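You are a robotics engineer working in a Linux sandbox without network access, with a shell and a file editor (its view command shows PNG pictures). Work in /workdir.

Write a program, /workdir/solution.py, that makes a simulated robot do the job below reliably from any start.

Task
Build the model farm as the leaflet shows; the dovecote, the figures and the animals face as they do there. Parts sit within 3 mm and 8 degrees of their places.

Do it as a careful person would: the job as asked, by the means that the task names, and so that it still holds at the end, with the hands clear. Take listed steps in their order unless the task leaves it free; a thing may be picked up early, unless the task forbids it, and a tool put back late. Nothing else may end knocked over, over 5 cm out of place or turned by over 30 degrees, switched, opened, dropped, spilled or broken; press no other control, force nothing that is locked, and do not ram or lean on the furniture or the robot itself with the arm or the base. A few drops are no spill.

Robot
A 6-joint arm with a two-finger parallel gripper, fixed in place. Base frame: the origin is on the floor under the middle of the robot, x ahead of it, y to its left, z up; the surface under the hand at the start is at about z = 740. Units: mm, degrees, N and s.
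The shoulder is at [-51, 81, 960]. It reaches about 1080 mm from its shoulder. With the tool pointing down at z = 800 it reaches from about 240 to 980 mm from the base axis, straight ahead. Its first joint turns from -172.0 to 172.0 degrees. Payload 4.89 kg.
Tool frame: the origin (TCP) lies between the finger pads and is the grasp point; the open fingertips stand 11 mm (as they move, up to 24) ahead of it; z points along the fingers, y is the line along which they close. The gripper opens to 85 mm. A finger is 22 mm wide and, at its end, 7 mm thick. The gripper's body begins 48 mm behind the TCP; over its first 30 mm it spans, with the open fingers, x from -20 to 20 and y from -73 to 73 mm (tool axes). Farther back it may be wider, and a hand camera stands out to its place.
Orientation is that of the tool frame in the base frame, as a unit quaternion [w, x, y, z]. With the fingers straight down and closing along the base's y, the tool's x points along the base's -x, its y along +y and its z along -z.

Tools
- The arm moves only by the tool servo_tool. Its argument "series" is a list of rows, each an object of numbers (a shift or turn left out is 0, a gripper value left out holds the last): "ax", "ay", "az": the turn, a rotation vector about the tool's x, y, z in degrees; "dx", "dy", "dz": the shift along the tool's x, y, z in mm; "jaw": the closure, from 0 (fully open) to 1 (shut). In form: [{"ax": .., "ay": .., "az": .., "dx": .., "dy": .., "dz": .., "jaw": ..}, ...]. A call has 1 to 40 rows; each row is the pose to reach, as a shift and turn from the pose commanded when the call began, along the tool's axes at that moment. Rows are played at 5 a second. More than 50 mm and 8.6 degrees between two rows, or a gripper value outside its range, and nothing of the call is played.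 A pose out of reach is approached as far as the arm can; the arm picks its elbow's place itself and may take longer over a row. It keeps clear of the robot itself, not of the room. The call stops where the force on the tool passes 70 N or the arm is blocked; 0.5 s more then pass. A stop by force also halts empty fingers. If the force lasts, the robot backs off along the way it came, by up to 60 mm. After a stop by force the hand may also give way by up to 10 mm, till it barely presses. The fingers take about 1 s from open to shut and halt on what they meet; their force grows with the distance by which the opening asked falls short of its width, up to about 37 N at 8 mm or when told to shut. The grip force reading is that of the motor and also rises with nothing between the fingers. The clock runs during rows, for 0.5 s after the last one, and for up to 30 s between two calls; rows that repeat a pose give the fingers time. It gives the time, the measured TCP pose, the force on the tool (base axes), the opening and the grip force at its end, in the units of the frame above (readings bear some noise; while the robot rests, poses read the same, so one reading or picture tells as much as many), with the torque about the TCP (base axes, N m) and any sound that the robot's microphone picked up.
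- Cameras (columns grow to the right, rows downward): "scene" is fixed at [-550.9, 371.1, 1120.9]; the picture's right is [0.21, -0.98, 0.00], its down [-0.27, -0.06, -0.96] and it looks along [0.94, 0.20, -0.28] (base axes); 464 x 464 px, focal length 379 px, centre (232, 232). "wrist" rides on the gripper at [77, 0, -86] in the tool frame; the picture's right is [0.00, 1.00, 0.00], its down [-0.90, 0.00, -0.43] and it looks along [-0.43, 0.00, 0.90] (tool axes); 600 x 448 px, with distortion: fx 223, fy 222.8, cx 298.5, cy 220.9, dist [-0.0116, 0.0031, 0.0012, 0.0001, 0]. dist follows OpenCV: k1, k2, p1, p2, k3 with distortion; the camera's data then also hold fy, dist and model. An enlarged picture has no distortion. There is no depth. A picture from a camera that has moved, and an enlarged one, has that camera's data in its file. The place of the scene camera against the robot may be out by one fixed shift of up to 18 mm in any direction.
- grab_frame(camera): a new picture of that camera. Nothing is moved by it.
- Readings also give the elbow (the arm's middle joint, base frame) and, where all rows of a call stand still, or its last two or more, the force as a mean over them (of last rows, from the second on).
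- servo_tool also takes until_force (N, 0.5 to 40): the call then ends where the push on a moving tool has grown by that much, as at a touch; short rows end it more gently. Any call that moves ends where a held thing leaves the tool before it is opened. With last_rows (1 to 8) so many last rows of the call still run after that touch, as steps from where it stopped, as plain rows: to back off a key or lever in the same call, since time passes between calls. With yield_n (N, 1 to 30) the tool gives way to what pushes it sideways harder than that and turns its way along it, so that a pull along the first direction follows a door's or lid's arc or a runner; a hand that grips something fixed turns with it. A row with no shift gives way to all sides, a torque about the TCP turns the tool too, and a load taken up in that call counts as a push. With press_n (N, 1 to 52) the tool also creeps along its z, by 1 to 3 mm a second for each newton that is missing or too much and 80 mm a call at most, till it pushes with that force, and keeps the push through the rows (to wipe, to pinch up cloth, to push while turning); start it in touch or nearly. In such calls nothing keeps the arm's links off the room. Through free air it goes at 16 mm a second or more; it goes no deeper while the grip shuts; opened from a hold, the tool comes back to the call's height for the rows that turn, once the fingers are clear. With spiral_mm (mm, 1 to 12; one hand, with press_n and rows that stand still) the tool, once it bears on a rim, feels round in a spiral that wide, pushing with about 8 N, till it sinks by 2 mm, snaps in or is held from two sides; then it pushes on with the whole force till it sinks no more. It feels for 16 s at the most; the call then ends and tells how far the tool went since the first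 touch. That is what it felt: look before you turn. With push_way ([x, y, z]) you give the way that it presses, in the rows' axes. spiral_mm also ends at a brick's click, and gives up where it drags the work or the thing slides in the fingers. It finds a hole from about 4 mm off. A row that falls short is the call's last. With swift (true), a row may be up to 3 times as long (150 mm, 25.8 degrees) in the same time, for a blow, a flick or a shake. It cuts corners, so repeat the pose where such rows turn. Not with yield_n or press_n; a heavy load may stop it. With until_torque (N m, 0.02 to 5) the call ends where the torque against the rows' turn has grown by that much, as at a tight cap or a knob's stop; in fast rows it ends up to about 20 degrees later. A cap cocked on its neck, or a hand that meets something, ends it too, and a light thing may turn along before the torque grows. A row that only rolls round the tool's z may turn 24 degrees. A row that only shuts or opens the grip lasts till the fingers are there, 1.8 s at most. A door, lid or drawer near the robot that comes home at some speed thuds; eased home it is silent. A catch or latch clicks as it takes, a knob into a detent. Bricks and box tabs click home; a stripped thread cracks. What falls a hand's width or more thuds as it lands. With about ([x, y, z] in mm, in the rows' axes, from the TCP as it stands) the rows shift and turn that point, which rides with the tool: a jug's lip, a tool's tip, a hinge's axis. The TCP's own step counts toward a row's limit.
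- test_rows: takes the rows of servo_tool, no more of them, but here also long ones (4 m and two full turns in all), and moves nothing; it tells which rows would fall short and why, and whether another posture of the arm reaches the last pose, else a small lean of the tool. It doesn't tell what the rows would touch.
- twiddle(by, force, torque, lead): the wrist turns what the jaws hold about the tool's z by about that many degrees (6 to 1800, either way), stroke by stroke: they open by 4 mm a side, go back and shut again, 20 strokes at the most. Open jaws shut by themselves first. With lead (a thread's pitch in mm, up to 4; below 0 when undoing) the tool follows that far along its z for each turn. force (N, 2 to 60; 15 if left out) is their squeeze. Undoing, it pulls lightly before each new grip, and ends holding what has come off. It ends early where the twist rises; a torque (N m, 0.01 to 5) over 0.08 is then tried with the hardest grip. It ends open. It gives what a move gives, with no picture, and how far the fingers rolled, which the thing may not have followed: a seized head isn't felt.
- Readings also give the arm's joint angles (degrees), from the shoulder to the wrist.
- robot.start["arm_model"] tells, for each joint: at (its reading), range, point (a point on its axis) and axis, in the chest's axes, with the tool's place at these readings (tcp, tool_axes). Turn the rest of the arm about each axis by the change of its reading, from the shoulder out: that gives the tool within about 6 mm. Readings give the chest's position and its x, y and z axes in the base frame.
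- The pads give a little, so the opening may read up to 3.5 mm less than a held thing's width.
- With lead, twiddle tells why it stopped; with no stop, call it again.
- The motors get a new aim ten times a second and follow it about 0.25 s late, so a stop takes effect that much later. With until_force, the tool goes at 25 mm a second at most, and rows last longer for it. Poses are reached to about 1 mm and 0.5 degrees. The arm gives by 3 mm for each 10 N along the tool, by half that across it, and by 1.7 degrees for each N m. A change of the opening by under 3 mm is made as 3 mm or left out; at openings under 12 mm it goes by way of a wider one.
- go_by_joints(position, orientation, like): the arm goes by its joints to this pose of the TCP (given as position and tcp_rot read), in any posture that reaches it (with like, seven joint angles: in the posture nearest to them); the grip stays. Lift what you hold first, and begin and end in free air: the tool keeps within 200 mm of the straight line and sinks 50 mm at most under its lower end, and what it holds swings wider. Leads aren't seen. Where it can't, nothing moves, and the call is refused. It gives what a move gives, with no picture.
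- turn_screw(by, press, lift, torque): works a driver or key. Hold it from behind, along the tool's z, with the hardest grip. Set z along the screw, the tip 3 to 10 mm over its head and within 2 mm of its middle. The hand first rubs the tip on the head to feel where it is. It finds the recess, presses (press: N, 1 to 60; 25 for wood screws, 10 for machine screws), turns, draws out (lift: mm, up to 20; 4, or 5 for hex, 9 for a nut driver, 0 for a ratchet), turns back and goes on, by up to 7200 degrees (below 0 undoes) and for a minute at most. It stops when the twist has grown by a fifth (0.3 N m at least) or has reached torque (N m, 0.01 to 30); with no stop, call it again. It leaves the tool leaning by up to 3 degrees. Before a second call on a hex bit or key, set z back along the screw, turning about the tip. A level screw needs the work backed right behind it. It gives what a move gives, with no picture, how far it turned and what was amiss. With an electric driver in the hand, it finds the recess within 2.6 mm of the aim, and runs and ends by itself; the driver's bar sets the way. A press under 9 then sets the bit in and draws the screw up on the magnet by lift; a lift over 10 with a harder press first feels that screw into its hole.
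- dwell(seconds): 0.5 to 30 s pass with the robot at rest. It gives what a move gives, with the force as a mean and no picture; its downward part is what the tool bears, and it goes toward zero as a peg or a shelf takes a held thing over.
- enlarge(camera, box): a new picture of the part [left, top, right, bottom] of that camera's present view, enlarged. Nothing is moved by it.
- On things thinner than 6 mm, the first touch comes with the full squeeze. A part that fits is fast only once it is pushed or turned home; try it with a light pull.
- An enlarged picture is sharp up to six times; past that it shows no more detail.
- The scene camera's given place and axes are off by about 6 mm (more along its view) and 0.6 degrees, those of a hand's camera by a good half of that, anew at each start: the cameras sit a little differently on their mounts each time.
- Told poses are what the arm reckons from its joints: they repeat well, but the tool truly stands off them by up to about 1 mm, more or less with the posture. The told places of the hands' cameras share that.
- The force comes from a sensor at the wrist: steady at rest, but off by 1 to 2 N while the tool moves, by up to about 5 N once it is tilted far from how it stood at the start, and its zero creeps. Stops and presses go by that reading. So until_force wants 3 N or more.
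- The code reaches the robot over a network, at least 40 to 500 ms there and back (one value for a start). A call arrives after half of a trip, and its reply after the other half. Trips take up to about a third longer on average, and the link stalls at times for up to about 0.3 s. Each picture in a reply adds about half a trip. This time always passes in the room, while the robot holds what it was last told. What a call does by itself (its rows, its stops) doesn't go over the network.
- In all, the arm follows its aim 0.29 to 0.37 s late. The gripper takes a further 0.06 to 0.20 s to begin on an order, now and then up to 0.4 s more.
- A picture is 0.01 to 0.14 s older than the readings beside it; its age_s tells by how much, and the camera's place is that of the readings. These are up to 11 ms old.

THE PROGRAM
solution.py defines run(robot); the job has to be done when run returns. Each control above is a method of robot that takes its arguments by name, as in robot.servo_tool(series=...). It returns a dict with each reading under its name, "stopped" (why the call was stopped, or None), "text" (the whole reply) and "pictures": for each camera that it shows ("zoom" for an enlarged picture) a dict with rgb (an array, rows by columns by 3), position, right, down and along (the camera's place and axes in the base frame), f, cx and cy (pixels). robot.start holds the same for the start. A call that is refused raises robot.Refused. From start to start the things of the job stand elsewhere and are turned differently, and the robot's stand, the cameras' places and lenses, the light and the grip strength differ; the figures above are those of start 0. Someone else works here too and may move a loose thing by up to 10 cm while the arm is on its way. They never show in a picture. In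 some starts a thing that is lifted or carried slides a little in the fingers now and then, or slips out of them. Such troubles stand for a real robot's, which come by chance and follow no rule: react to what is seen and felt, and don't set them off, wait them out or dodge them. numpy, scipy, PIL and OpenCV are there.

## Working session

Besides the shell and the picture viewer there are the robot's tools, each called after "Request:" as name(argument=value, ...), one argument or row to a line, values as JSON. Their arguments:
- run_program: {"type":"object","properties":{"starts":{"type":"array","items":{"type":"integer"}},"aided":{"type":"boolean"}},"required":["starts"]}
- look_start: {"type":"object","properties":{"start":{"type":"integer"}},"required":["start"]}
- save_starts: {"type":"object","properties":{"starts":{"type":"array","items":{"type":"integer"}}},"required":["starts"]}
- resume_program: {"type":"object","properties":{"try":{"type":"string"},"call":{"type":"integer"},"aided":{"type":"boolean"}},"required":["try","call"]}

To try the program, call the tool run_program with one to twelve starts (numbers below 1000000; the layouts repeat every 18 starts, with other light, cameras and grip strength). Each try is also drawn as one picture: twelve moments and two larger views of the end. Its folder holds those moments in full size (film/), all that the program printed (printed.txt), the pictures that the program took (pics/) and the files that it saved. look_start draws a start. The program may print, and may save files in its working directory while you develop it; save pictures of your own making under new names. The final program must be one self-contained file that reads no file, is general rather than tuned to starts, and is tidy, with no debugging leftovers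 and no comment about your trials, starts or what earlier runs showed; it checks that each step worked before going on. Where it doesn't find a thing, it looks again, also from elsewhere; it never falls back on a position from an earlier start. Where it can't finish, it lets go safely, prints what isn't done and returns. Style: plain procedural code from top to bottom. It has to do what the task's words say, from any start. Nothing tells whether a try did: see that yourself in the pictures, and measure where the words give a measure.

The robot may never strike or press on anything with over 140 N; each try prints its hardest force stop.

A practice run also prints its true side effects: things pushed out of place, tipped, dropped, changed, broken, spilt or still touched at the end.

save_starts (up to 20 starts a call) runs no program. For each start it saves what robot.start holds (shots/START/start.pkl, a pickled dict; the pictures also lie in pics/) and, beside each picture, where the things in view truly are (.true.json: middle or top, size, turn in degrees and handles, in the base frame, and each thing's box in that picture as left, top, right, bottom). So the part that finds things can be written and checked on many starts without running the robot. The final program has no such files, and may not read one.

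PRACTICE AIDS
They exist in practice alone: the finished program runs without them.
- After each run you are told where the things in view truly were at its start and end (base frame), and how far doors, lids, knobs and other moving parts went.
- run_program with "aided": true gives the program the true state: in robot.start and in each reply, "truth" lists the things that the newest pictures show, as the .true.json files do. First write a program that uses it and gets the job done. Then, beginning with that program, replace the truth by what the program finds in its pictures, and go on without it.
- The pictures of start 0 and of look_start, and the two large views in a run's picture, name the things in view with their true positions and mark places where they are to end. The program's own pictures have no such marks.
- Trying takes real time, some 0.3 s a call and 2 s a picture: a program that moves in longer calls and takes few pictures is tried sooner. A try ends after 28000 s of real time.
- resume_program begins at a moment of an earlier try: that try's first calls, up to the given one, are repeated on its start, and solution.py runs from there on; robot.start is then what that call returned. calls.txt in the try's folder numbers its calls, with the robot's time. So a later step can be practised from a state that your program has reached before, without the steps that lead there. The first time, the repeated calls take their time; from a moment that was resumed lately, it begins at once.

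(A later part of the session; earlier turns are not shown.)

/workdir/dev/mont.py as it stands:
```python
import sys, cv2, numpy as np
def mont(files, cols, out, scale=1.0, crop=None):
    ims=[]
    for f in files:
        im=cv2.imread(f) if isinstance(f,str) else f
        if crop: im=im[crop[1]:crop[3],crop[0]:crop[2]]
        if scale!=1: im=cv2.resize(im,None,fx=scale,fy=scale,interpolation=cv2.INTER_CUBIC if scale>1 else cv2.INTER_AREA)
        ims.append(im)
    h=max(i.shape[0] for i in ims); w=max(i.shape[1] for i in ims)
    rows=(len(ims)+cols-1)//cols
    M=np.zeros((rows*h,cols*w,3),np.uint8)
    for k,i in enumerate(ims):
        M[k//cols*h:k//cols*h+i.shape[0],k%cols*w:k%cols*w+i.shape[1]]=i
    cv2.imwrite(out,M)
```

View /workdir/runs/002_start3/pics/000_scene.png

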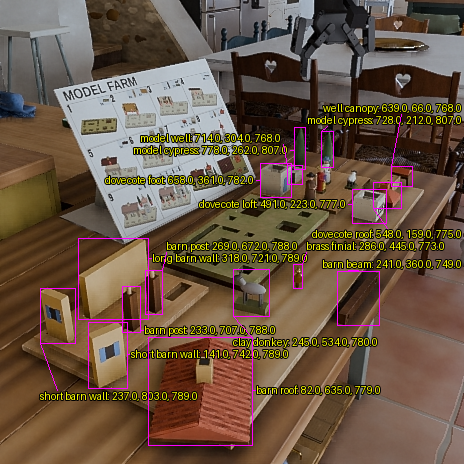

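View /workdir/runs/002_start3/pics/000_wrist.png

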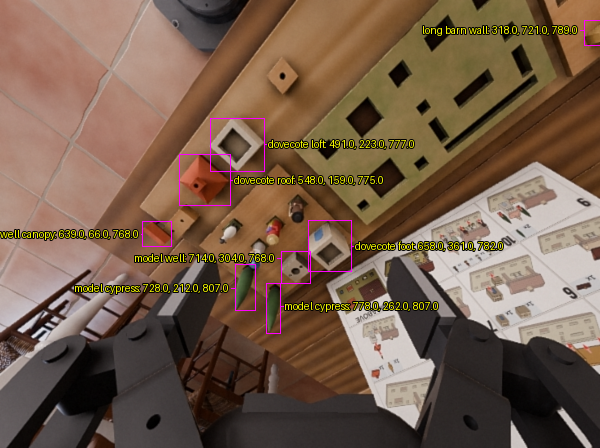

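```bash
cd /workdir; cat > dev/base.py <<'E'
import numpy as np, cv2, pickle, time, os, sys
from scipy.spatial.transform import Rotation as Rot, Slerp
CAM_P=np.array([77.,0,-86]); 
_a=np.radians(25.5)
CAM_R=np.array([[0,1,0],[-np.cos(_a),0,-np.sin(_a)],[-np.sin(_a),0,np.cos(_a)]]).T
def q2R(q): return Rot.from_quat([q[1],q[2],q[3],q[0]]).as_matrix()
def R2q(R):
    q=Rot.from_matrix(R).as_quat(); return [float(q[3]),float(q[0]),float(q[1]),float(q[2])]
def Rz(d): return Rot.from_euler('z',d,degrees=True).as_matrix()
def Ry(d): return Rot.from_euler('y',d,degrees=True).as_matrix()
def Rx(d): return Rot.from_euler('x',d,degrees=True).as_matrix()
DOWN=np.diag([-1.,1,-1])
class Arm:
    def __init__(s,robot):
        s.r=robot; s.last=robot.start; s.p=np.array(robot.start['position'],float); s.R=q2R(robot.start['tcp_rot'])
    def rows(s,p,R,step=45,astep=8):
        d=s.R.T@(np.array(p)-s.p); rv=Rot.from_matrix(s.R.T@R).as_rotvec(degrees=True)
        n=max(1,int(np.ceil(max(np.linalg.norm(d)/step,np.linalg.norm(rv)/astep))))
        return [dict(dx=d[0]*k/n,dy=d[1]*k/n,dz=d[2]*k/n,ax=rv[0]*k/n,ay=rv[1]*k/n,az=rv[2]*k/n) for k in range(1,n+1)]
    def go(s,p,R,jaw=None,step=45,**kw):
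        rows=s.rows(p,R,step)
        if jaw is not None:
            for r in rows: r['jaw']=jaw
        s.last=s.r.servo_tool(series=rows,**kw); s.p=np.array(p,float); s.R=R
        if s.last['stopped']: 
            print('stopped',s.last['stopped']); s.p=np.array(s.last['position'],float); s.R=q2R(s.last['tcp_rot'])
        return s.last
    def cam(s,eye,yaw,pitch,**kw):
        # camera at eye, looking pitch degrees from straight down toward heading yaw
        R=Rz(yaw)@Ry(-(pitch-25.5))@DOWN
        return s.go(np.array(eye)-R@CAM_P,R,**kw)
def uv(u,v,z): return np.array([(u+v)*.70711,(v-u)*.70711,z])
E
cat dev/base.py > solution.py; cat >> solution.py <<'E'
def run(robot):
    print(os.getcwd(), os.listdir('.'), os.path.exists('/workdir/dev'), [m for m in dir(robot) if m[0]!='_'])
    A=Arm(robot)
    r=A.cam(uv(0,680,1050),45,50)
    print(r['text'], r['pictures'].keys(), r.keys())
    r=robot.grab_frame(camera='wrist'); print(r['text'])
    r=robot.enlarge(camera='wrist',box=[150,0,450,300]); print(r['text'],r['pictures']['zoom']['rgb'].shape,{k:v for k,v in r['pictures']['zoom'].items() if k!='rgb'})
    r=robot.enlarge(camera='wrist',box=[250,100,350,200]); print(r['text'],r['pictures']['zoom']['rgb'].shape)
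    r=robot.enlarge(camera='wrist',box=[0,0,600,448]); print(r['text'],r['pictures']['zoom']['rgb'].shape,{k:v for k,v in r['pictures']['zoom'].items() if k!='rgb'})
    r=robot.enlarge(camera='wrist',box=[100,0,500,200]); print(r['text'],r['pictures']['zoom']['rgb'].shape,{k:v for k,v in r['pictures']['zoom'].items() if k!='rgb'})
    r=robot.enlarge(camera='scene',box=[60,50,260,250]); print(r['text'],r['pictures']['zoom']['rgb'].shape)
    print(r.get('truth'))
E
```

```text
(no output)
```

Request:
run_program(
  starts=[3],
  aided=true,
)

```text
start 3: the program ran to its end; ended at 3 s after 7 calls; force stops 0; side effects: none; picture: runs/003_start3/film.png
truly, at the start (base frame, mm): long barn wall middle [318.0, 721.0, 789.0], turned -45.0 degrees; short barn wall middle [237.0, 803.0, 789.0], turned -45.0 degrees; short barn wall middle [141.0, 742.0, 789.0], turned 25.0 degrees; barn post middle [233.0, 707.0, 788.0], turned -45.0 degrees; barn post middle [269.0, 672.0, 788.0], turned -45.0 degrees; clay donkey middle [245.0, 534.0, 780.0], turned 55.0 degrees; barn beam middle [241.0, 360.0, 749.0], turned 133.0 degrees; barn roof middle [82.0, 635.0, 779.0], turned -17.0 degrees; dovecote foot middle [658.0, 361.0, 782.0], turned -45.0 degrees; dovecote loft middle [491.0, 223.0, 777.0], turned -45.0 degrees; dovecote roof middle [548.0, 159.0, 775.0], turned -45.0 degrees; brass finial middle [286.0, 445.0, 773.0], turned 47.0 degrees; model cypress middle [778.0, 262.0, 807.0], turned -45.0 degrees; model cypress middle [728.0, 212.0, 807.0], turned -45.0 degrees; model well middle [714.0, 304.0, 768.0], turned -45.0 degrees; well canopy middle [639.0, 66.0, 768.0], turned -141.0 degrees
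truly, at the end (base frame, mm): long barn wall middle [318.0, 721.0, 789.0], turned -45.0 degrees; short barn wall middle [237.0, 803.0, 789.0], turned -45.0 degrees; short barn wall middle [141.0, 742.0, 789.0], turned 25.0 degrees; barn post middle [233.0, 707.0, 788.0], turned -45.0 degrees; barn post middle [269.0, 672.0, 788.0], turned -45.0 degrees; clay donkey middle [245.0, 534.0, 780.0], turned 55.0 degrees; barn beam middle [241.0, 360.0, 749.0], turned 133.0 degrees; barn roof middle [82.0, 635.0, 779.0], turned -17.0 degrees; dovecote foot middle [658.0, 361.0, 782.0], turned -45.0 degrees; dovecote loft middle [491.0, 223.0, 777.0], turned -45.0 degrees; dovecote roof middle [548.0, 159.0, 775.0], turned -45.0 degrees; brass finial middle [286.0, 445.0, 773.0], turned 47.0 degrees; model cypress middle [778.0, 262.0, 807.0], turned -45.0 degrees; model cypress middle [728.0, 212.0, 807.0], turned -45.0 degrees; model well middle [714.0, 304.0, 768.0], turned -45.0 degrees; well canopy middle [639.0, 66.0, 768.0], turned -141.0 degrees
.7064,  0.7079,  0.0023]), 'down': array([0.4586, 0.4552, 0.7632]), 'along': array([ 0.5392,  0.5401, -0.6461]), 'f': 330.0, 'cx': 297.7, 'cy': 341.0, 'age_s': 0.12}
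2.32 times; it has an f, cx and cy of its own (464, 464, 3)
[{'name': 'long barn wall', 'centre': [318.0, 721.0, 789.0], 'size': [130.0, 12.0, 75.0], 'yaw': -45.0, 'tilt': 0, 'foot_top_z': [752.0, 827.0]}, {'name': 'short barn wall', 'centre': [237.0, 803.0, 789.0], 'size': [12.0, 38.0, 75.0], 'yaw': -45.0, 'tilt': 0, 'foot_top_z': [752.0, 827.0]}, {'name': 'short barn wall', 'centre': [141.0, 742.0, 789.0], 'size': [12.0, 38.0, 75.0], 'yaw': 25.0, 'tilt': 0, 'foot_top_z': [752.0, 827.0]}, {'name': 'barn post', 'centre': [233.0, 707.0, 788.0], 'size': [14.0, 14.0, 73.0], 'yaw': -45.0, 'tilt': 0, 'foot_top_z': [752.0, 825.0]}, {'name': 'barn post', 'centre': [269.0, 672.0, 788.0], 'size': [14.0, 14.0, 73.0], 'yaw': -45.0, 'tilt': 0, 'foot_top_z': [752.0, 825.0]}, {'name': 'clay donkey', 'centre': [245.0, 534.0, 780.0], 'size': [53.0, 18.0, 56.0], 'yaw': 55.0, 'tilt': 0, 'foot_top_z': [752.0, 808.0]}, {'name': 'barn beam', 'centre': [241.0, 360.0, 749.0], 'size': [140.0, 18.0, 12.0], 'yaw': 133.0, 'tilt': 90, 'foot_top_z': [740.0, 758.0]}, {'name': 'barn roof', 'centre': [82.0, 635.0, 779.0], 'size': [150.0, 106.0, 54.0], 'yaw': -17.0, 'tilt': 0, 'foot_top_z': [752.0, 806.0]}, {'name': 'dovecote foot', 'centre': [658.0, 361.0, 782.0], 'size': [48.0, 48.0, 60.0], 'yaw': -45.0, 'tilt': 0, 'foot_top_z': [752.0, 812.0]}, {'name': 'dovecote loft', 'centre': [491.0, 223.0, 777.0], 'size': [48.0, 48.0, 50.0], 'yaw': -45.0, 'tilt': 0, 'foot_top_z': [752.0, 802.0]}, {'name': 'dovecote roof', 'centre': [548.0, 159.0, 775.0], 'size': [56.0, 56.0, 47.0], 'yaw': -45.0, 'tilt': 0, 'foot_top_z': [752.0, 799.0]}, {'name': 'brass finial', 'centre': [286.0, 445.0, 773.0], 'size': [14.0, 14.0, 42.0], 'yaw': 47.0, 'tilt': 0, 'foot_top_z': [752.0, 794.0]}, {'name': 'model cypress', 'centre': [778.0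, 262.0, 807.0], 'size': [25.0, 25.0, 110.0], 'yaw': -45.0, 'tilt': 0, 'foot_top_z': [752.0, 862.0]}, {'name': 'model cypress', 'centre': [728.0, 212.0, 807.0], 'size': [25.0, 25.0, 110.0], 'yaw': -45.0, 'tilt': 0, 'foot_top_z': [752.0, 862.0]}, {'name': 'model well', 'centre': [714.0, 304.0, 768.0], 'size': [38.0, 38.0, 32.0], 'yaw': -45.0, 'tilt': 0, 'foot_top_z': [752.0, 784.0]}, {'name': 'well canopy', 'centre': [639.0, 66.0, 768.0], 'size': [40.0, 22.0, 57.0], 'yaw': -141.0, 'tilt': 17, 'foot_top_z': [737.0, 798.0]}]
```

```bash
cd /workdir; ls -R runs/003_start3; cut -c1-1500 runs/003_start3/printed.txt | head -60; cat runs/003_start3/calls.txt
```

```text
runs/003_start3:
calls.txt
film
film.png
pics
printed.txt
solution.py

runs/003_start3/film:
00_0s.png
01_0s.png
02_0s.png
03_0s.png
04_0s.png
05_0s.png
06_3s.png
07_3s.png
08_3s.png
09_3s.png
10_3s.png
11_3s.png

runs/003_start3/pics:
000_scene.json
000_scene.png
000_wrist.json
000_wrist.png
002_wrist.json
002_wrist.png
003_zoom.json
003_zoom.png
004_zoom.json
004_zoom.png
005_zoom.json
005_zoom.png
006_zoom.json
006_zoom.png
007_zoom.json
007_zoom.png
/workdir/runs/003_start3 ['.link', 'solution.py', 'printed.txt', 'pics'] True ['Refused', 'start']
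t: 2.0
position: [555.0, 556.0, 1003.9]
tcp_rot: [0.193, -0.374, 0.904, 0.08]
contact_force: [-1.6, -1.9, 0.0]
ft_torque: [0.24, -0.22, -0.03]
grip_width: 85.1
finger_force: 0.0
joint angles: [36.8, 25.4, 0.0, 88.6, 137.9, 86.7, -7.4]
elbow: [202.1, 115.0, 1343.9]
joints allow a turn about the tool's z of: [180.0, -160.0]
chest position: [-0.0, 0.1, 959.9]
chest axes: [[1.0, 0.0001, 0.0001], [-0.0001, 1.0, 0.0], [-0.0001, 0.0, 1.0]] dict_keys([]) dict_keys(['stopped', 'text', 't', 'position', 'tcp_rot', 'contact_force', 'ft_torque', 'grip_width', 'finger_force', 'joint angles', 'elbow', "joints allow a turn about the tool's z of", 'chest position', 'chest axes', 'truth', 'pictures'])
taken
1.47 times; it has an f, cx and cy of its own (447, 600, 3) {'position': array([ 481. ,  481.4, 1051.2]), 'right': array([-0.7066,  0.7076,  0.0015]), 'down': array([0.4585, 0.4562, 0.7627]), 'along': array([ 0.539 ,  0.5396, -0.6467]), 'f': 327.9, 'cx': 297.7, 'cy': 329.9, 'age_s': 0.091}
4.43 times; it has an f, cx and cy of its own (447, 600, 3)
0.99 times; it has an f, cx and cy of its own (447, 600, 3) {'position': array([ 481. ,  481.2, 1051. ]), 'right': array([-0.7064,  0.7078,  0.0021]), 'down': array([0.4586, 0.4554, 0.7631]), 'along': array([ 0.5392,  0.54  , -0.6462]), 'f': 220.1, 'cx': 298.5, 'cy': 221.2, 'age_s': 0.11}
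1.48 times; it has an f, cx and cy of its own (447, 600, 3) {'position': array([ 481. ,  481.2, 1051. ]), 'right': array([-0.7064,  0.7079,  0.0023]), 'down': array([0.4586, 0.4552, 0.7632]), 'along': array([ 0.5392,  0.5401, -0.6461]), 'f': 330.0, 'cx': 297.7, 'cy': 341.0, 'age_s': 0.12}
2.32 times; it has an f, cx and cy of its own (464, 464, 3)
[{'name': 'long barn wall', 'centre': [318.0, 721.0, 789.0], 'size': [130.0, 12.0, 75.0], 'yaw': -45.0, 'tilt': 0, 'foot_top_z': [752.0, 827.0]}, {'name': 'short barn wall', 'centre': [237.0, 803.0, 789.0], 'size': [12.0, 38.0, 75.0], 'yaw': -45.0, 'tilt': 0, 'foot_top_z': [752.0, 827.0]}, {'name': 'short barn wall', 'centre': [141.0, 742.0, 789.0], 'size': [12.0, 38.0, 75.0], 'yaw': 25.0, 'tilt': 0, 'foot_top_z': [752.0, 827.0]}, {'name': 'barn post', 'centre': [233.0, 707.0, 788.0], 'size': [14.0, 14.0, 73.0], 'yaw': -45.0, 'tilt': 0, 'foot_top_z': [752.0, 825.0]}, {'name': 'barn post', 'centre': [269.0, 672.0, 788.0], 'size': [14.0, 14.0, 73.0], 'yaw': -45.0, 'tilt': 0, 'foot_top_z': [752.0, 825.0]}, {'name': 'clay donkey', 'centre': [245.0, 534.0, 780.0], 'size': [53.0, 18.0, 56.0], 'yaw': 55.0, 'tilt': 0, 'foot_top_z': [752.0, 808.0]}, {'name': 'barn beam', 'centre': [241.0, 360.0, 749.0], 'size': [140.0, 18.0, 12.0], 'yaw': 133.0, 'tilt': 90, 'foot_top_z': [740.0, 758.0]}, {'name': 'barn roof', 'centre': [82.0, 635.0, 779.0], 'size': [150.0, 106.0, 54.0], 'yaw': -17.0, 'tilt': 0, 'foot_top_z': [752.0, 806.0]}, {'name': 'dovecote foot', 'centre': [658.0, 361.0, 782.0], 'size': [48.0, 48.0, 60.0], 'yaw': -45.0, 'tilt': 0, 'foot_top_z': [752.0, 812.0]}, {'name': 'dovecote loft', 'centre': [491.0, 223.0, 777.0], 'size': [48.0, 48.0, 50.0], 'yaw': -45.0, 'tilt': 0, 'foot_top_z': [752.0, 802.0]}, {'name': 'dovecote roof', 'centre':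 [548.0, 159.0, 775.0], 'size': [56.0, 56.0, 
1 2.0 s servo_tool
2 2.1 s grab_frame
3 2.2 s enlarge
4 2.3 s enlarge
5 2.4 s enlarge
6 2.5 s enlarge
7 2.7 s enlarge
```

```bash
cd /workdir/dev; python3 -c "
from mont import *
d='../runs/003_start3/pics/'
mont([d+'002_wrist.png',d+'003_zoom.png',d+'004_zoom.png',d+'005_zoom.png',d+'006_zoom.png',d+'007_zoom.png'],3,'m1.png')"; ls -la ../runs/003_start3/film; python3 -c "
import cv2; print(cv2.imread('../runs/003_start3/film.png').shape, cv2.imread('../runs/003_start3/film/00_0s.png').shape)"
```

```text
total 3176
drwxr-xr-x 2 agent agent   4096 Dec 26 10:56 .
drwxr-xr-x 4 agent agent   4096 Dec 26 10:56 ..
-rw-r--r-- 1 agent agent 268797 Jan  1  1970 00_0s.png
-rw-r--r-- 1 agent agent 268797 Jan  1  1970 01_0s.png
-rw-r--r-- 1 agent agent 268797 Jan  1  1970 02_0s.png
-rw-r--r-- 1 agent agent 268797 Jan  1  1970 03_0s.png
-rw-r--r-- 1 agent agent 268797 Jan  1  1970 04_0s.png
-rw-r--r-- 1 agent agent 268797 Jan  1  1970 05_0s.png
-rw-r--r-- 1 agent agent 269350 Jan  1  1970 06_3s.png
-rw-r--r-- 1 agent agent 269350 Jan  1  1970 07_3s.png
-rw-r--r-- 1 agent agent 269350 Jan  1  1970 08_3s.png
-rw-r--r-- 1 agent agent 269350 Jan  1  1970 09_3s.png
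-rw-r--r-- 1 agent agent 269350 Jan  1  1970 10_3s.png
-rw-r--r-- 1 agent agent 269350 Jan  1  1970 11_3s.png
(1000, 1280, 3) (400, 640, 3)
```

View /workdir/dev/m1.png

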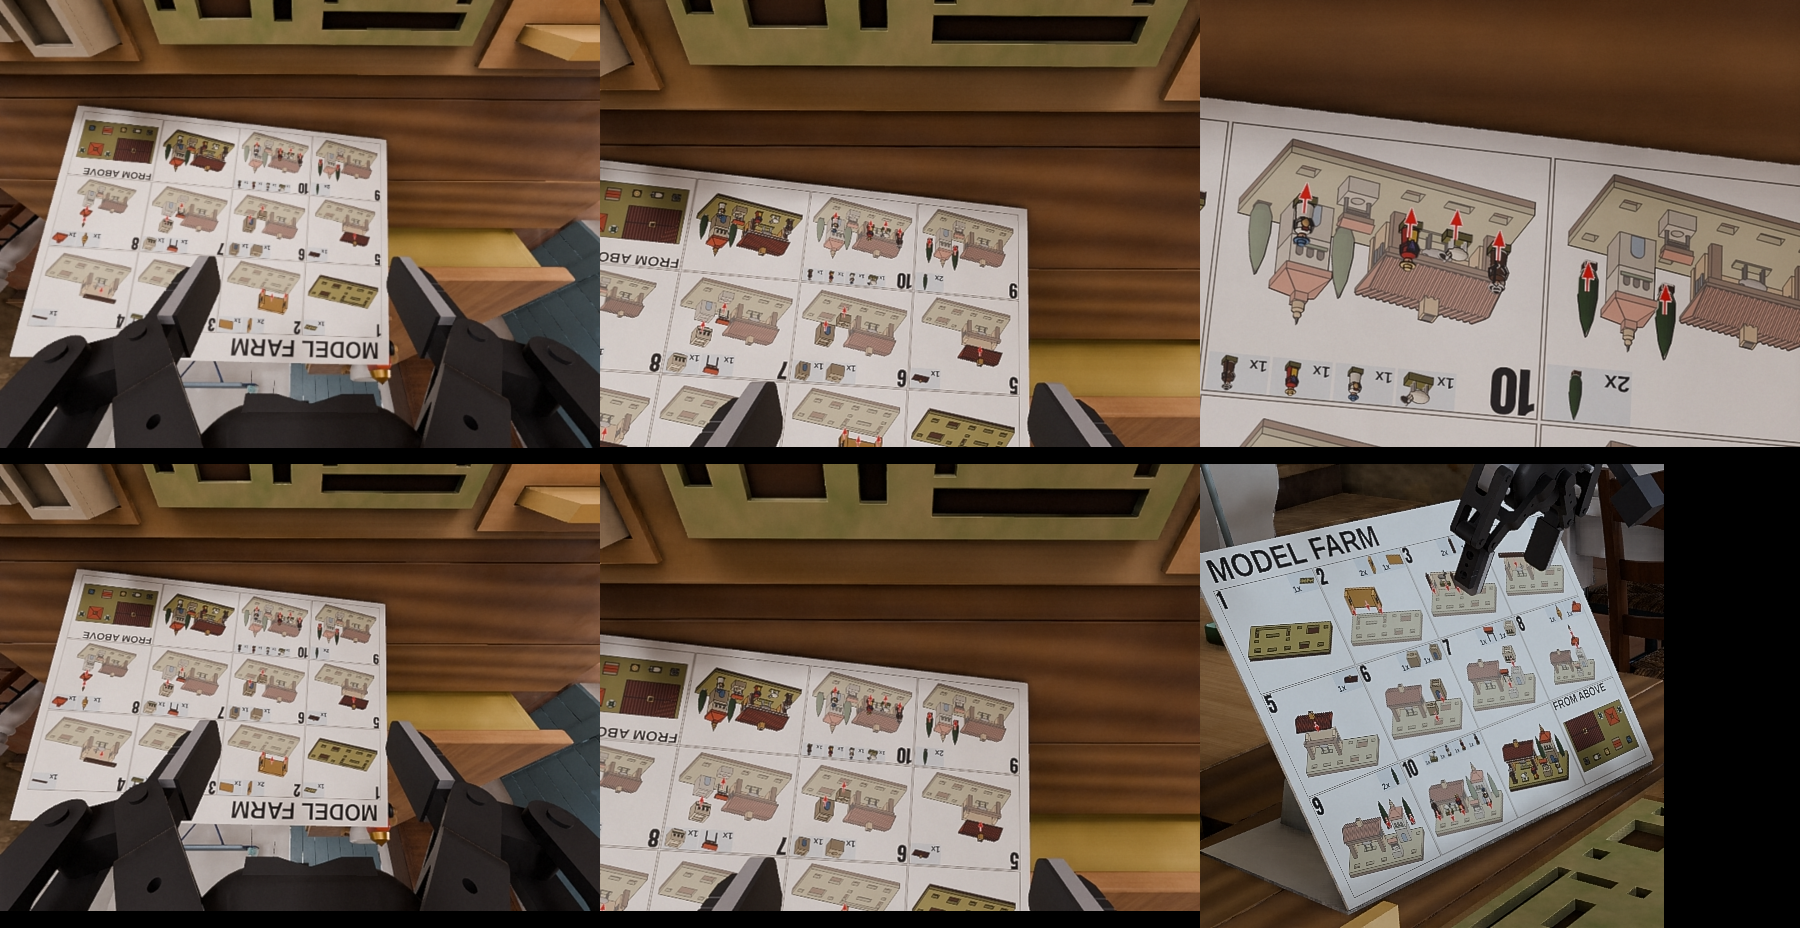

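View /workdir/runs/003_start3/film.png

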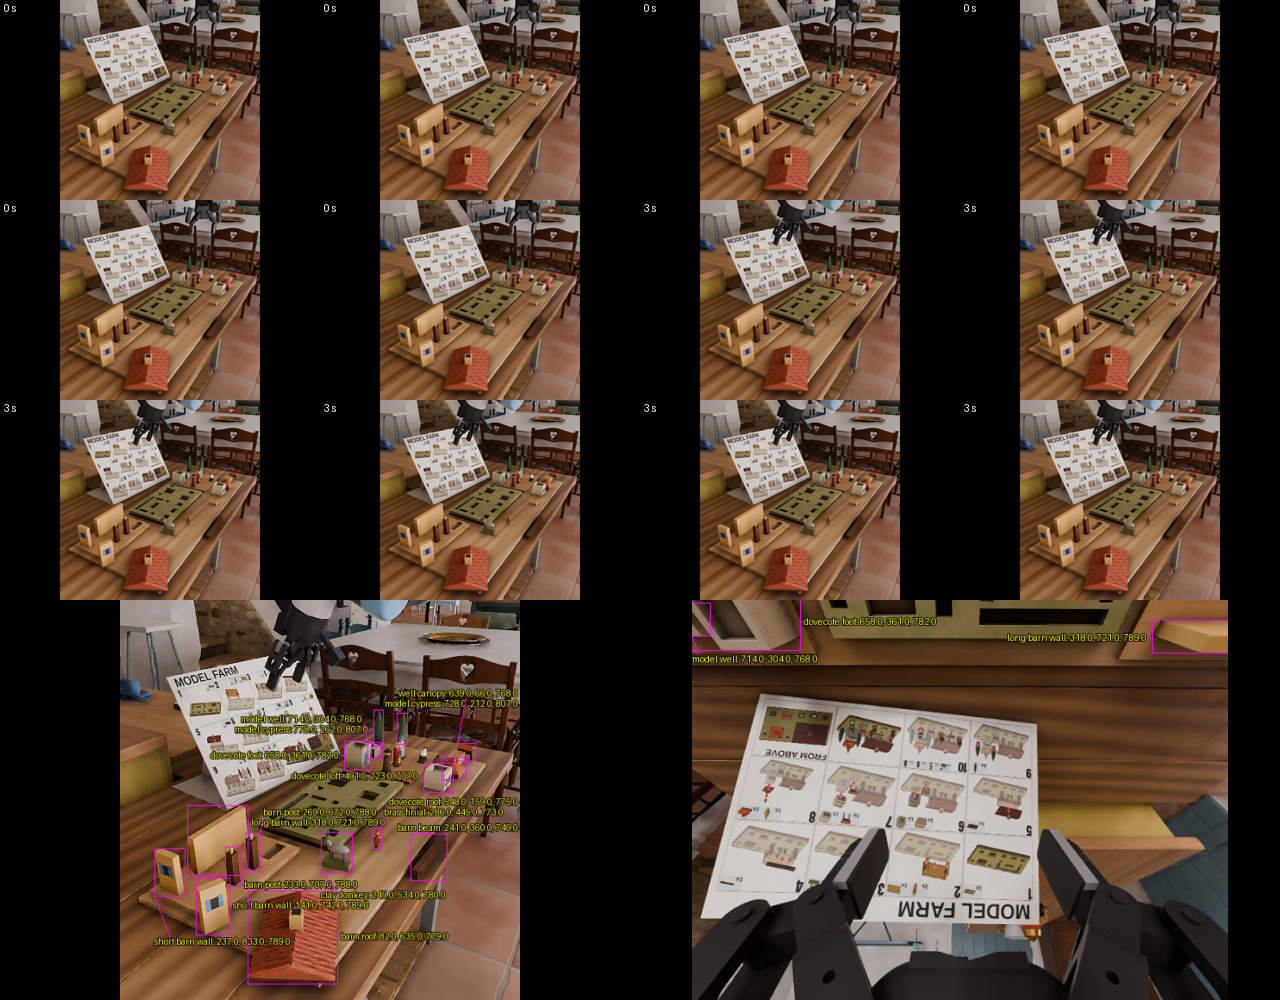

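```bash
cd /workdir; cat > solution.py <<'E'
import sys; sys.path.insert(0,'/workdir/dev')
from base import *
def proj(pic,P):
    d=np.array(P)-np.array(pic['position']); z=d@np.array(pic['along'])
    return np.array([pic['cx']+pic['f']*(d@np.array(pic['right']))/z,pic['cy']+pic['f']*(d@np.array(pic['down']))/z])
def zoom(robot,pic,P,w):
    c=proj(pic,P); h=w*448/600
    c[0]=np.clip(c[0],w/2,600-w/2); c[1]=np.clip(c[1],h/2,448-h/2)
    return robot.enlarge(camera='wrist',box=[int(c[0]-w/2),int(c[1]-h/2),int(c[0]+w/2),int(c[1]+h/2)])
def run(robot):
    A=Arm(robot)
    r=A.cam(uv(0,680,1050),45,50)
    p=robot.grab_frame(camera='wrist')['pictures']['wrist']
    def ray(x,y): return np.array(p['along'])+np.array(p['right'])*(x-p['cx'])/p['f']+np.array(p['down'])*(y-p['cy'])/p['f']
    # bottom corners on the table
    o=np.array(p['position']); 
    BR=o+ray(78,105)*(742-o[2])/ray(78,105)[2]; BL=o+ray(386,141)*(742-o[2])/ray(386,141)[2]
    e=(BR-BL)/np.linalg.norm(BR-BL)
    TL=o+ray(390,366)*((BL-o)@e)/(ray(390,366)@e)
    print(BL,BR,TL,np.linalg.norm(BR-BL),np.linalg.norm(TL-BL))
    r=A.cam(uv(30,680,1050),45,78)
    p=robot.grab_frame(camera='wrist')['pictures']['wrist']
    for j in range(3):
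        for i in range(4):
            P=BL+(BR-BL)*(0.02+0.96*(i+.5)/4)+(TL-BL)*(0.03+0.85*(2.5-j)/3)
            zoom(robot,p,P,110)
E
```

```text
(no output)
```

Request:
run_program(
  starts=[3],
)

```text
start 3: the program ran to its end; ended at 5 s after 16 calls; force stops 0; side effects: none; picture: runs/004_start3/film.png
truly, at the start (base frame, mm): long barn wall middle [318.0, 721.0, 789.0], turned -45.0 degrees; short barn wall middle [237.0, 803.0, 789.0], turned -45.0 degrees; short barn wall middle [141.0, 742.0, 789.0], turned 25.0 degrees; barn post middle [233.0, 707.0, 788.0], turned -45.0 degrees; barn post middle [269.0, 672.0, 788.0], turned -45.0 degrees; clay donkey middle [245.0, 534.0, 780.0], turned 55.0 degrees; barn beam middle [241.0, 360.0, 749.0], turned 133.0 degrees; barn roof middle [82.0, 635.0, 779.0], turned -17.0 degrees; dovecote foot middle [658.0, 361.0, 782.0], turned -45.0 degrees; dovecote loft middle [491.0, 223.0, 777.0], turned -45.0 degrees; dovecote roof middle [548.0, 159.0, 775.0], turned -45.0 degrees; brass finial middle [286.0, 445.0, 773.0], turned 47.0 degrees; model cypress middle [778.0, 262.0, 807.0], turned -45.0 degrees; model cypress middle [728.0, 212.0, 807.0], turned -45.0 degrees; model well middle [714.0, 304.0, 768.0], turned -45.0 degrees; well canopy middle [639.0, 66.0, 768.0], turned -141.0 degrees
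truly, at the end (base frame, mm): long barn wall middle [318.0, 721.0, 789.0], turned -45.0 degrees; short barn wall middle [237.0, 803.0, 789.0], turned -45.0 degrees; short barn wall middle [141.0, 742.0, 789.0], turned 25.0 degrees; barn post middle [233.0, 707.0, 788.0], turned -45.0 degrees; barn post middle [269.0, 672.0, 788.0], turned -45.0 degrees; clay donkey middle [245.0, 534.0, 780.0], turned 55.0 degrees; barn beam middle [241.0, 360.0, 749.0], turned 133.0 degrees; barn roof middle [82.0, 635.0, 779.0], turned -17.0 degrees; dovecote foot middle [658.0, 361.0, 782.0], turned -45.0 degrees; dovecote loft middle [491.0, 223.0, 777.0], turned -45.0 degrees; dovecote roof middle [548.0, 159.0, 775.0], turned -45.0 degrees; brass finial middle [286.0, 445.0, 773.0], turned 47.0 degrees; model cypress middle [778.0, 262.0, 807.0], turned -45.0 degrees; model cypress middle [728.0, 212.0, 807.0], turned -45.0 degrees; model well middle [714.0, 304.0, 768.0], turned -45.0 degrees; well canopy middle [639.0, 66.0, 768.0], turned -141.0 degrees
[515.26074479 700.51358446 742.        ] [779.62772127 363.64631358 742.        ] [ 631.56543874  791.78727872 1009.78216246] 428.21659991653553 305.8838924027789
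```

```bash
cd /workdir/dev; python3 -c "
from mont import *
import glob
f=sorted(glob.glob('../runs/004_start3/pics/*zoom.png'))
ims=[cv2.imread(x)[::-1,::-1] for x in f]
mont(ims[:6],3,'m1.png');mont(ims[6:],3,'m2.png')"
```

```text
(no output)
```

View /workdir/dev/m1.png

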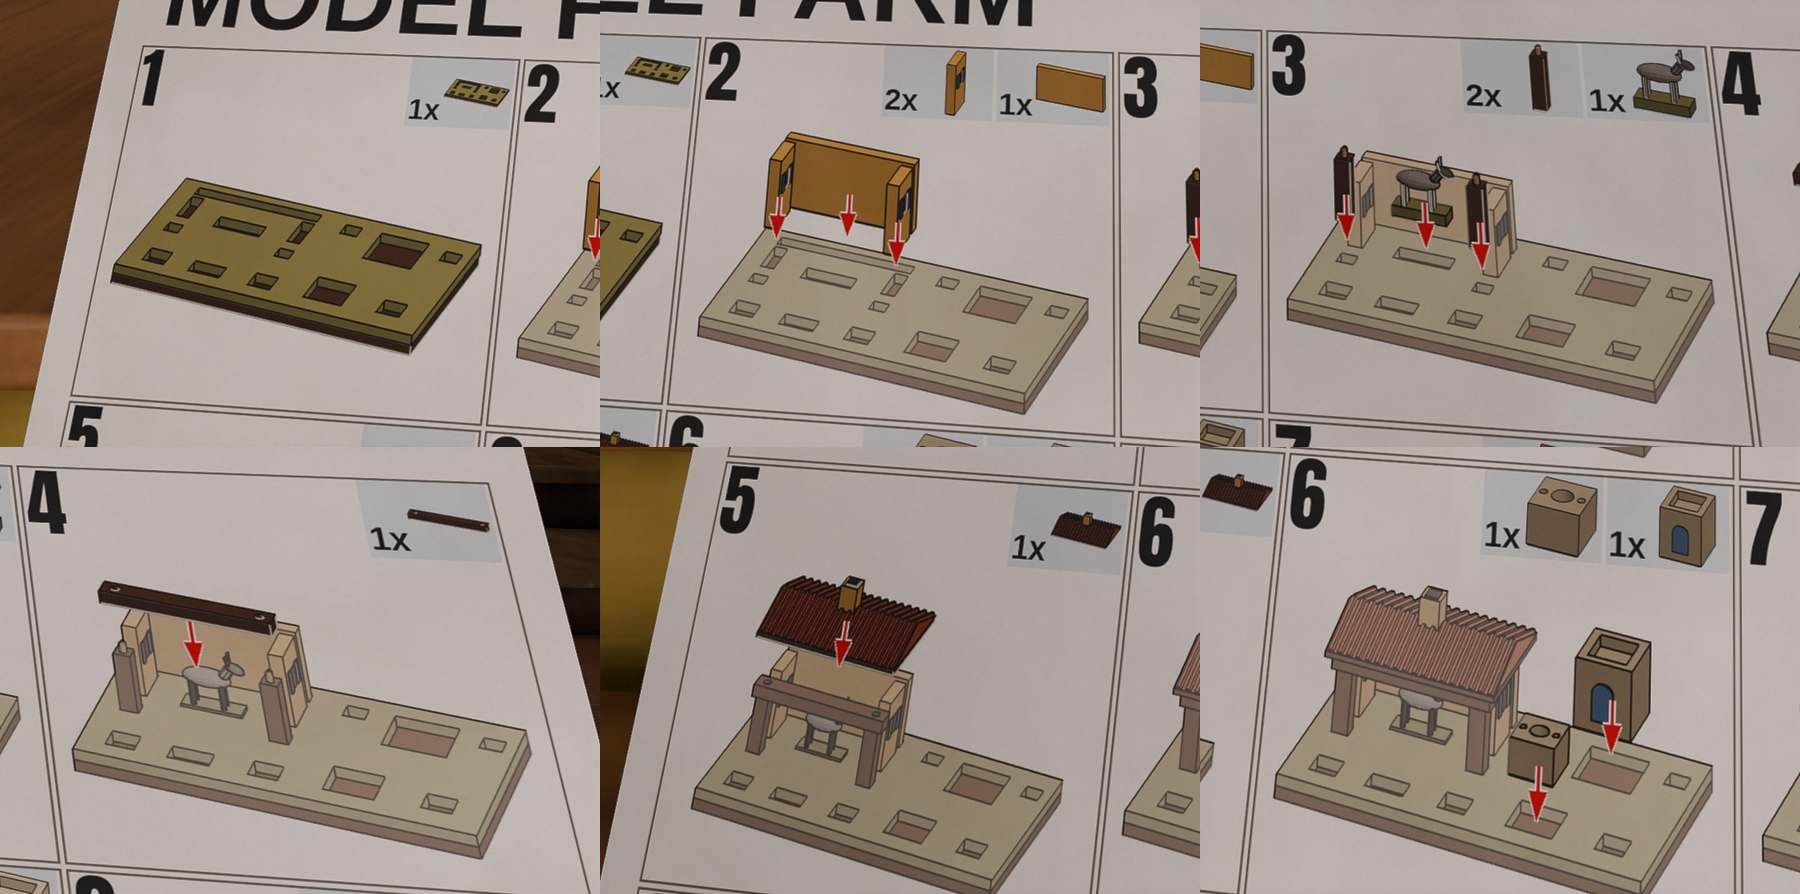

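View /workdir/dev/m2.png

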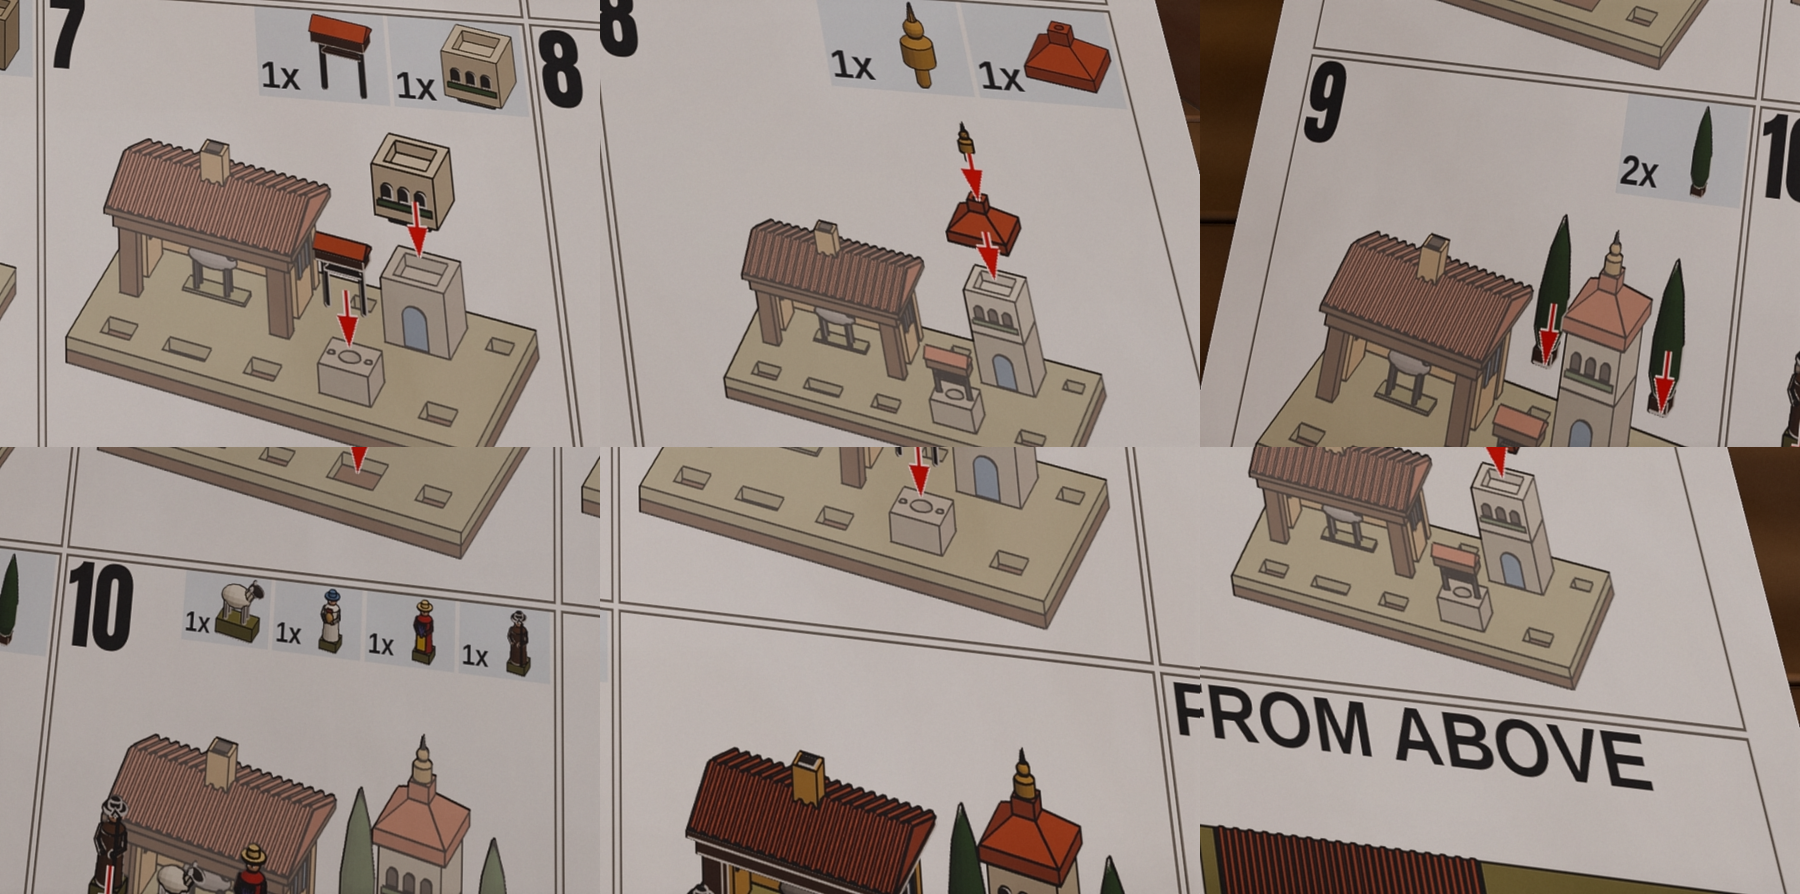

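```bash
cd /workdir; cat > dev/base.py <<'E'
import numpy as np, cv2, pickle, time, os, sys
from scipy.spatial.transform import Rotation as Rot, Slerp
CAM_P=np.array([77.,0,-86]); 
_a=np.radians(25.5)
CAM_R=np.array([[0,1,0],[-np.cos(_a),0,-np.sin(_a)],[-np.sin(_a),0,np.cos(_a)]]).T
def q2R(q): return Rot.from_quat([q[1],q[2],q[3],q[0]]).as_matrix()
def Rz(d): return Rot.from_euler('z',d,degrees=True).as_matrix()
def Ry(d): return Rot.from_euler('y',d,degrees=True).as_matrix()
def Rx(d): return Rot.from_euler('x',d,degrees=True).as_matrix()
DOWN=np.diag([-1.,1,-1])
def unit(v): v=np.asarray(v,float); return v/np.linalg.norm(v)
def ik(p,z):
    W=p-242*z-np.array([60,0,960.])
    q1=np.arctan2(W[1],W[0])-np.arcsin(min(1,133.9/np.hypot(W[0],W[1])))
    n=np.array([-np.sin(q1),np.cos(q1),0]); a5=unit(np.cross(n,z))
    P=W+100*a5; r=P[0]*n[1]-P[1]*n[0]
    return np.degrees(q1),a5,np.hypot(r,P[2])
def roll(p,R):
    a5=ik(p,R[:,2])[1]; return np.degrees(np.arctan2(np.cross(a5,R[:,0])@R[:,2],a5@R[:,0]))
def fromroll(p,z,q):
    a5=ik(p,z)[1]; q=np.radians(q); x=a5*np.cos(q)+np.cross(z,a5)*np.sin(q); return np.array([x,np.cross(z,x),z]).T
class Arm:
    def __init__(s,robot):
        s.r=robot; s.last=robot.start; s.p=np.array(robot.start['position'],float); s.R=q2R(robot.start['tcp_rot'])
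    def path(s,p,R,step=45):
        q0,q1=roll(s.p,s.R),roll(p,R); n=1
        while True:
            P=[s.p+(p-s.p)*k/n for k in range(n+1)]
            Rs=[fromroll(P[k],unit(s.R[:,2]*(1-k/n)+R[:,2]*k/n),q0+(q1-q0)*k/n) for k in range(n+1)]
            if np.linalg.norm(P[1]-P[0])<=step and max(np.degrees(Rot.from_matrix(a.T@b).magnitude()) for a,b in zip(Rs,Rs[1:]))<8: return list(zip(P,Rs))[1:]
            n+=1
    def go(s,p,R,jaw=None,step=45,**kw):
        path=s.path(np.array(p,float),R,step)
        for i in range(0,len(path),20):
            rows=[]
            for P,Q in path[i:i+20]:
                d=s.R.T@(P-s.p); rv=Rot.from_matrix(s.R.T@Q).as_rotvec(degrees=True)
                rows.append(dict(dx=d[0],dy=d[1],dz=d[2],ax=rv[0],ay=rv[1],az=rv[2]))
                if jaw is not None: rows[-1]['jaw']=jaw
            s.last=s.r.servo_tool(series=rows,**kw); s.p=P; s.R=Q
            if s.last['stopped']: 
                print('stopped',s.last['stopped']); s.p=np.array(s.last['position'],float); s.R=q2R(s.last['tcp_rot']); break
        return s.last
    def cam(s,eye,yaw,pitch,**kw):
        R=Rz(yaw)@Ry(-(pitch-25.5))@DOWN
        return s.go(np.array(eye)-R@CAM_P,R,**kw)
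    def view(s,P,yaw,pitch,dist,w,up=12):
        d=Rz(yaw)@Ry(-pitch)@np.array([0,0,-1.]); eye=np.array(P)-d*dist
        R=Rz(yaw)@Ry(-(pitch+up-25.5))@DOWN; p=eye-R@CAM_P
        if abs(roll(p,R))>172 or ik(p,R[:,2])[2]>805: print('skip',P,yaw,pitch); return
        s.go(p,R); s.r.dwell(seconds=0.5)
        c=np.array([298.5,221-223*np.tan(np.radians(up))]); h=w*448/600
        r=s.r.enlarge(camera='wrist',box=[int(c[0]-w/2),int(max(0,c[1]-h/2)),int(c[0]+w/2),int(c[1]+h/2)])
        return r
def uv(u,v,z): return np.array([(u+v)*.70711,(v-u)*.70711,z])
E
cat > solution.py <<'E'
import sys; sys.path.insert(0,'/workdir/dev')
from base import *
def run(robot):
    A=Arm(robot); log=[]
    def V(tag,P,yaw,pitch,dist,w,up=12):
        r=A.view(uv(*P),yaw,pitch,dist,w,up)
        if r: log.append((tag,r)); print(len(log)-1,tag,yaw,pitch,np.round(np.array(r['position'])-A.p,1),r['joint angles'][6],round(roll(A.p,A.R),1))
    for u in (-45,50,145): V('leaf',(u,850,785),45,50,260,105)
    for yaw,pitch in ((45,0),(135,10),(-45,10),(200,15),(45,35),(-100,25)): V('plate',(0,690,772),yaw,pitch,280,290,22)
    for u in (-100,0,100):
        for v in (660,730): V('platez',(u,v,772),45,5,210,150,15)
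    for tag,P,w in (('trayL',(-310,690,775),300),('trayR',(290,680,775),300)):
        for yaw,pitch in ((45,0),(45,40),(135,35),(-45,35)): V(tag,P,yaw,pitch,300,w*.85,20)
    pickle.dump(log,open('log.pkl','wb'))
E
```

```text
(no output)
```

Request:
run_program(
  starts=[3],
)

```text
start 3: the program crashed; ended at 4 s after 3 calls; force stops 0; side effects: none; picture: runs/005_start3/film.png
truly, at the start (base frame, mm): long barn wall middle [318.0, 721.0, 789.0], turned -45.0 degrees; short barn wall middle [237.0, 803.0, 789.0], turned -45.0 degrees; short barn wall middle [141.0, 742.0, 789.0], turned 25.0 degrees; barn post middle [233.0, 707.0, 788.0], turned -45.0 degrees; barn post middle [269.0, 672.0, 788.0], turned -45.0 degrees; clay donkey middle [245.0, 534.0, 780.0], turned 55.0 degrees; barn beam middle [241.0, 360.0, 749.0], turned 133.0 degrees; barn roof middle [82.0, 635.0, 779.0], turned -17.0 degrees; dovecote foot middle [658.0, 361.0, 782.0], turned -45.0 degrees; dovecote loft middle [491.0, 223.0, 777.0], turned -45.0 degrees; dovecote roof middle [548.0, 159.0, 775.0], turned -45.0 degrees; brass finial middle [286.0, 445.0, 773.0], turned 47.0 degrees; model cypress middle [778.0, 262.0, 807.0], turned -45.0 degrees; model cypress middle [728.0, 212.0, 807.0], turned -45.0 degrees; model well middle [714.0, 304.0, 768.0], turned -45.0 degrees; well canopy middle [639.0, 66.0, 768.0], turned -141.0 degrees
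truly, at the end (base frame, mm): long barn wall middle [318.0, 721.0, 789.0], turned -45.0 degrees; short barn wall middle [237.0, 803.0, 789.0], turned -45.0 degrees; short barn wall middle [141.0, 742.0, 789.0], turned 25.0 degrees; barn post middle [233.0, 707.0, 788.0], turned -45.0 degrees; barn post middle [269.0, 672.0, 788.0], turned -45.0 degrees; clay donkey middle [245.0, 534.0, 780.0], turned 55.0 degrees; barn beam middle [241.0, 360.0, 749.0], turned 133.0 degrees; barn roof middle [82.0, 635.0, 779.0], turned -17.0 degrees; dovecote foot middle [658.0, 361.0, 782.0], turned -45.0 degrees; dovecote loft middle [491.0, 223.0, 777.0], turned -45.0 degrees; dovecote roof middle [548.0, 159.0, 775.0], turned -45.0 degrees; brass finial middle [286.0, 445.0, 773.0], turned 47.0 degrees; model cypress middle [778.0, 262.0, 807.0], turned -45.0 degrees; model cypress middle [728.0, 212.0, 807.0], turned -45.0 degrees; model well middle [714.0, 304.0, 768.0], turned -45.0 degrees; well canopy middle [639.0, 66.0, 768.0], turned -141.0 degrees
Traceback (most recent call last):
  File "solution.py", line 8, in run
    for u in (-45,50,145): V('leaf',(u,850,785),45,50,260,105)
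                           ~^^^^^^^^^^^^^^^^^^^^^^^^^^^^^^^^^^
  File "solution.py", line 7, in V
    if r: log.append((tag,r)); print(len(log)-1,tag,yaw,pitch,np.round(np.array(r['position'])-A.p,1),r['joint angles'][6],round(roll(A.p,A.R),1))
                                                                                ~^^^^^^^^^^^^
KeyError: 'position'
```

Request:
run_program(
  starts=[3],
)

```text
start 3: the program ran to its end; ended at 103 s after 73 calls; force stops 0; side effects: none; picture: runs/006_start3/film.png
truly, at the start (base frame, mm): long barn wall middle [318.0, 721.0, 789.0], turned -45.0 degrees; short barn wall middle [237.0, 803.0, 789.0], turned -45.0 degrees; short barn wall middle [141.0, 742.0, 789.0], turned 25.0 degrees; barn post middle [233.0, 707.0, 788.0], turned -45.0 degrees; barn post middle [269.0, 672.0, 788.0], turned -45.0 degrees; clay donkey middle [245.0, 534.0, 780.0], turned 55.0 degrees; barn beam middle [241.0, 360.0, 749.0], turned 133.0 degrees; barn roof middle [82.0, 635.0, 779.0], turned -17.0 degrees; dovecote foot middle [658.0, 361.0, 782.0], turned -45.0 degrees; dovecote loft middle [491.0, 223.0, 777.0], turned -45.0 degrees; dovecote roof middle [548.0, 159.0, 775.0], turned -45.0 degrees; brass finial middle [286.0, 445.0, 773.0], turned 47.0 degrees; model cypress middle [778.0, 262.0, 807.0], turned -45.0 degrees; model cypress middle [728.0, 212.0, 807.0], turned -45.0 degrees; model well middle [714.0, 304.0, 768.0], turned -45.0 degrees; well canopy middle [639.0, 66.0, 768.0], turned -141.0 degrees
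truly, at the end (base frame, mm): long barn wall middle [318.0, 721.0, 789.0], turned -45.0 degrees; short barn wall middle [237.0, 803.0, 789.0], turned -45.0 degrees; short barn wall middle [141.0, 742.0, 789.0], turned 25.0 degrees; barn post middle [233.0, 707.0, 788.0], turned -45.0 degrees; barn post middle [269.0, 672.0, 788.0], turned -45.0 degrees; clay donkey middle [245.0, 534.0, 780.0], turned 55.0 degrees; barn beam middle [241.0, 360.0, 749.0], turned 133.0 degrees; barn roof middle [82.0, 635.0, 779.0], turned -17.0 degrees; dovecote foot middle [658.0, 361.0, 782.0], turned -45.0 degrees; dovecote loft middle [491.0, 223.0, 777.0], turned -45.0 degrees; dovecote roof middle [548.0, 159.0, 775.0], turned -45.0 degrees; brass finial middle [286.0, 445.0, 773.0], turned 47.0 degrees; model cypress middle [778.0, 262.0, 807.0], turned -45.0 degrees; model cypress middle [728.0, 212.0, 807.0], turned -45.0 degrees; model well middle [714.0, 304.0, 768.0], turned -45.0 degrees; well canopy middle [639.0, 66.0, 768.0], turned -141.0 degrees
0 leaf 45 50 [-0.1 -0.1  0. ] -3.7 -3.7
1 leaf 45 50 [-0.7  0.1  0. ] -11.4 -11.5
2 leaf 45 50 [-0.2 -0.   0.3] -19.0 -19.1
3 plate 45 0 [-0.1 -0.1 -0.3] -7.5 -7.2
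4 plate 135 10 [-0.5  0.7 -0.2] -97.1 -97.3
5 plate -45 10 [-0.6  0.1  0.3] 80.8 80.9
6 plate 200 15 [-0.2  0.4 -0.3] -164.1 -164.2
7 plate 45 35 [0.3 0.3 0.2] -9.7 -9.7
8 plate -100 25 [ 0.2 -0.  -0.1] 144.2 144.5
9 platez 45 5 [-0.3  0.1  0.2] 0.6 0.7
10 platez 45 5 [-0.5 -0.1 -0.1] 0.6 0.6
11 platez 45 5 [-0.6  1.1 -0.3] -7.6 -7.6
12 platez 45 5 [ 0.2 -0.4 -0.5] -7.0 -6.9
13 platez 45 5 [-0.3  0.6  0.3] -15.9 -15.8
14 platez 45 5 [-0.1  0.2  0.1] -14.4 -14.4
15 trayL 45 0 [-0.8  0.   0.3] 15.9 16.0
16 trayL 45 40 [-0.5 -0.3 -0.2] 21.3 21.4
17 trayL 135 35 [-0.3  0.   0.2] -86.0 -86.3
18 trayL -45 35 [-0.3 -0.8  0.2] 123.9 123.9
19 trayR 45 0 [-0.6  0.7  0.2] -28.4 -28.7
20 trayR 45 40 [0.2 0.5 0. ] -40.6 -40.9
21 trayR 135 35 [-0.6  0.8 -0.2] -137.7 -138.0
22 trayR -45 35 [ 0.1  0.8 -0.3] 69.4 69.6
```

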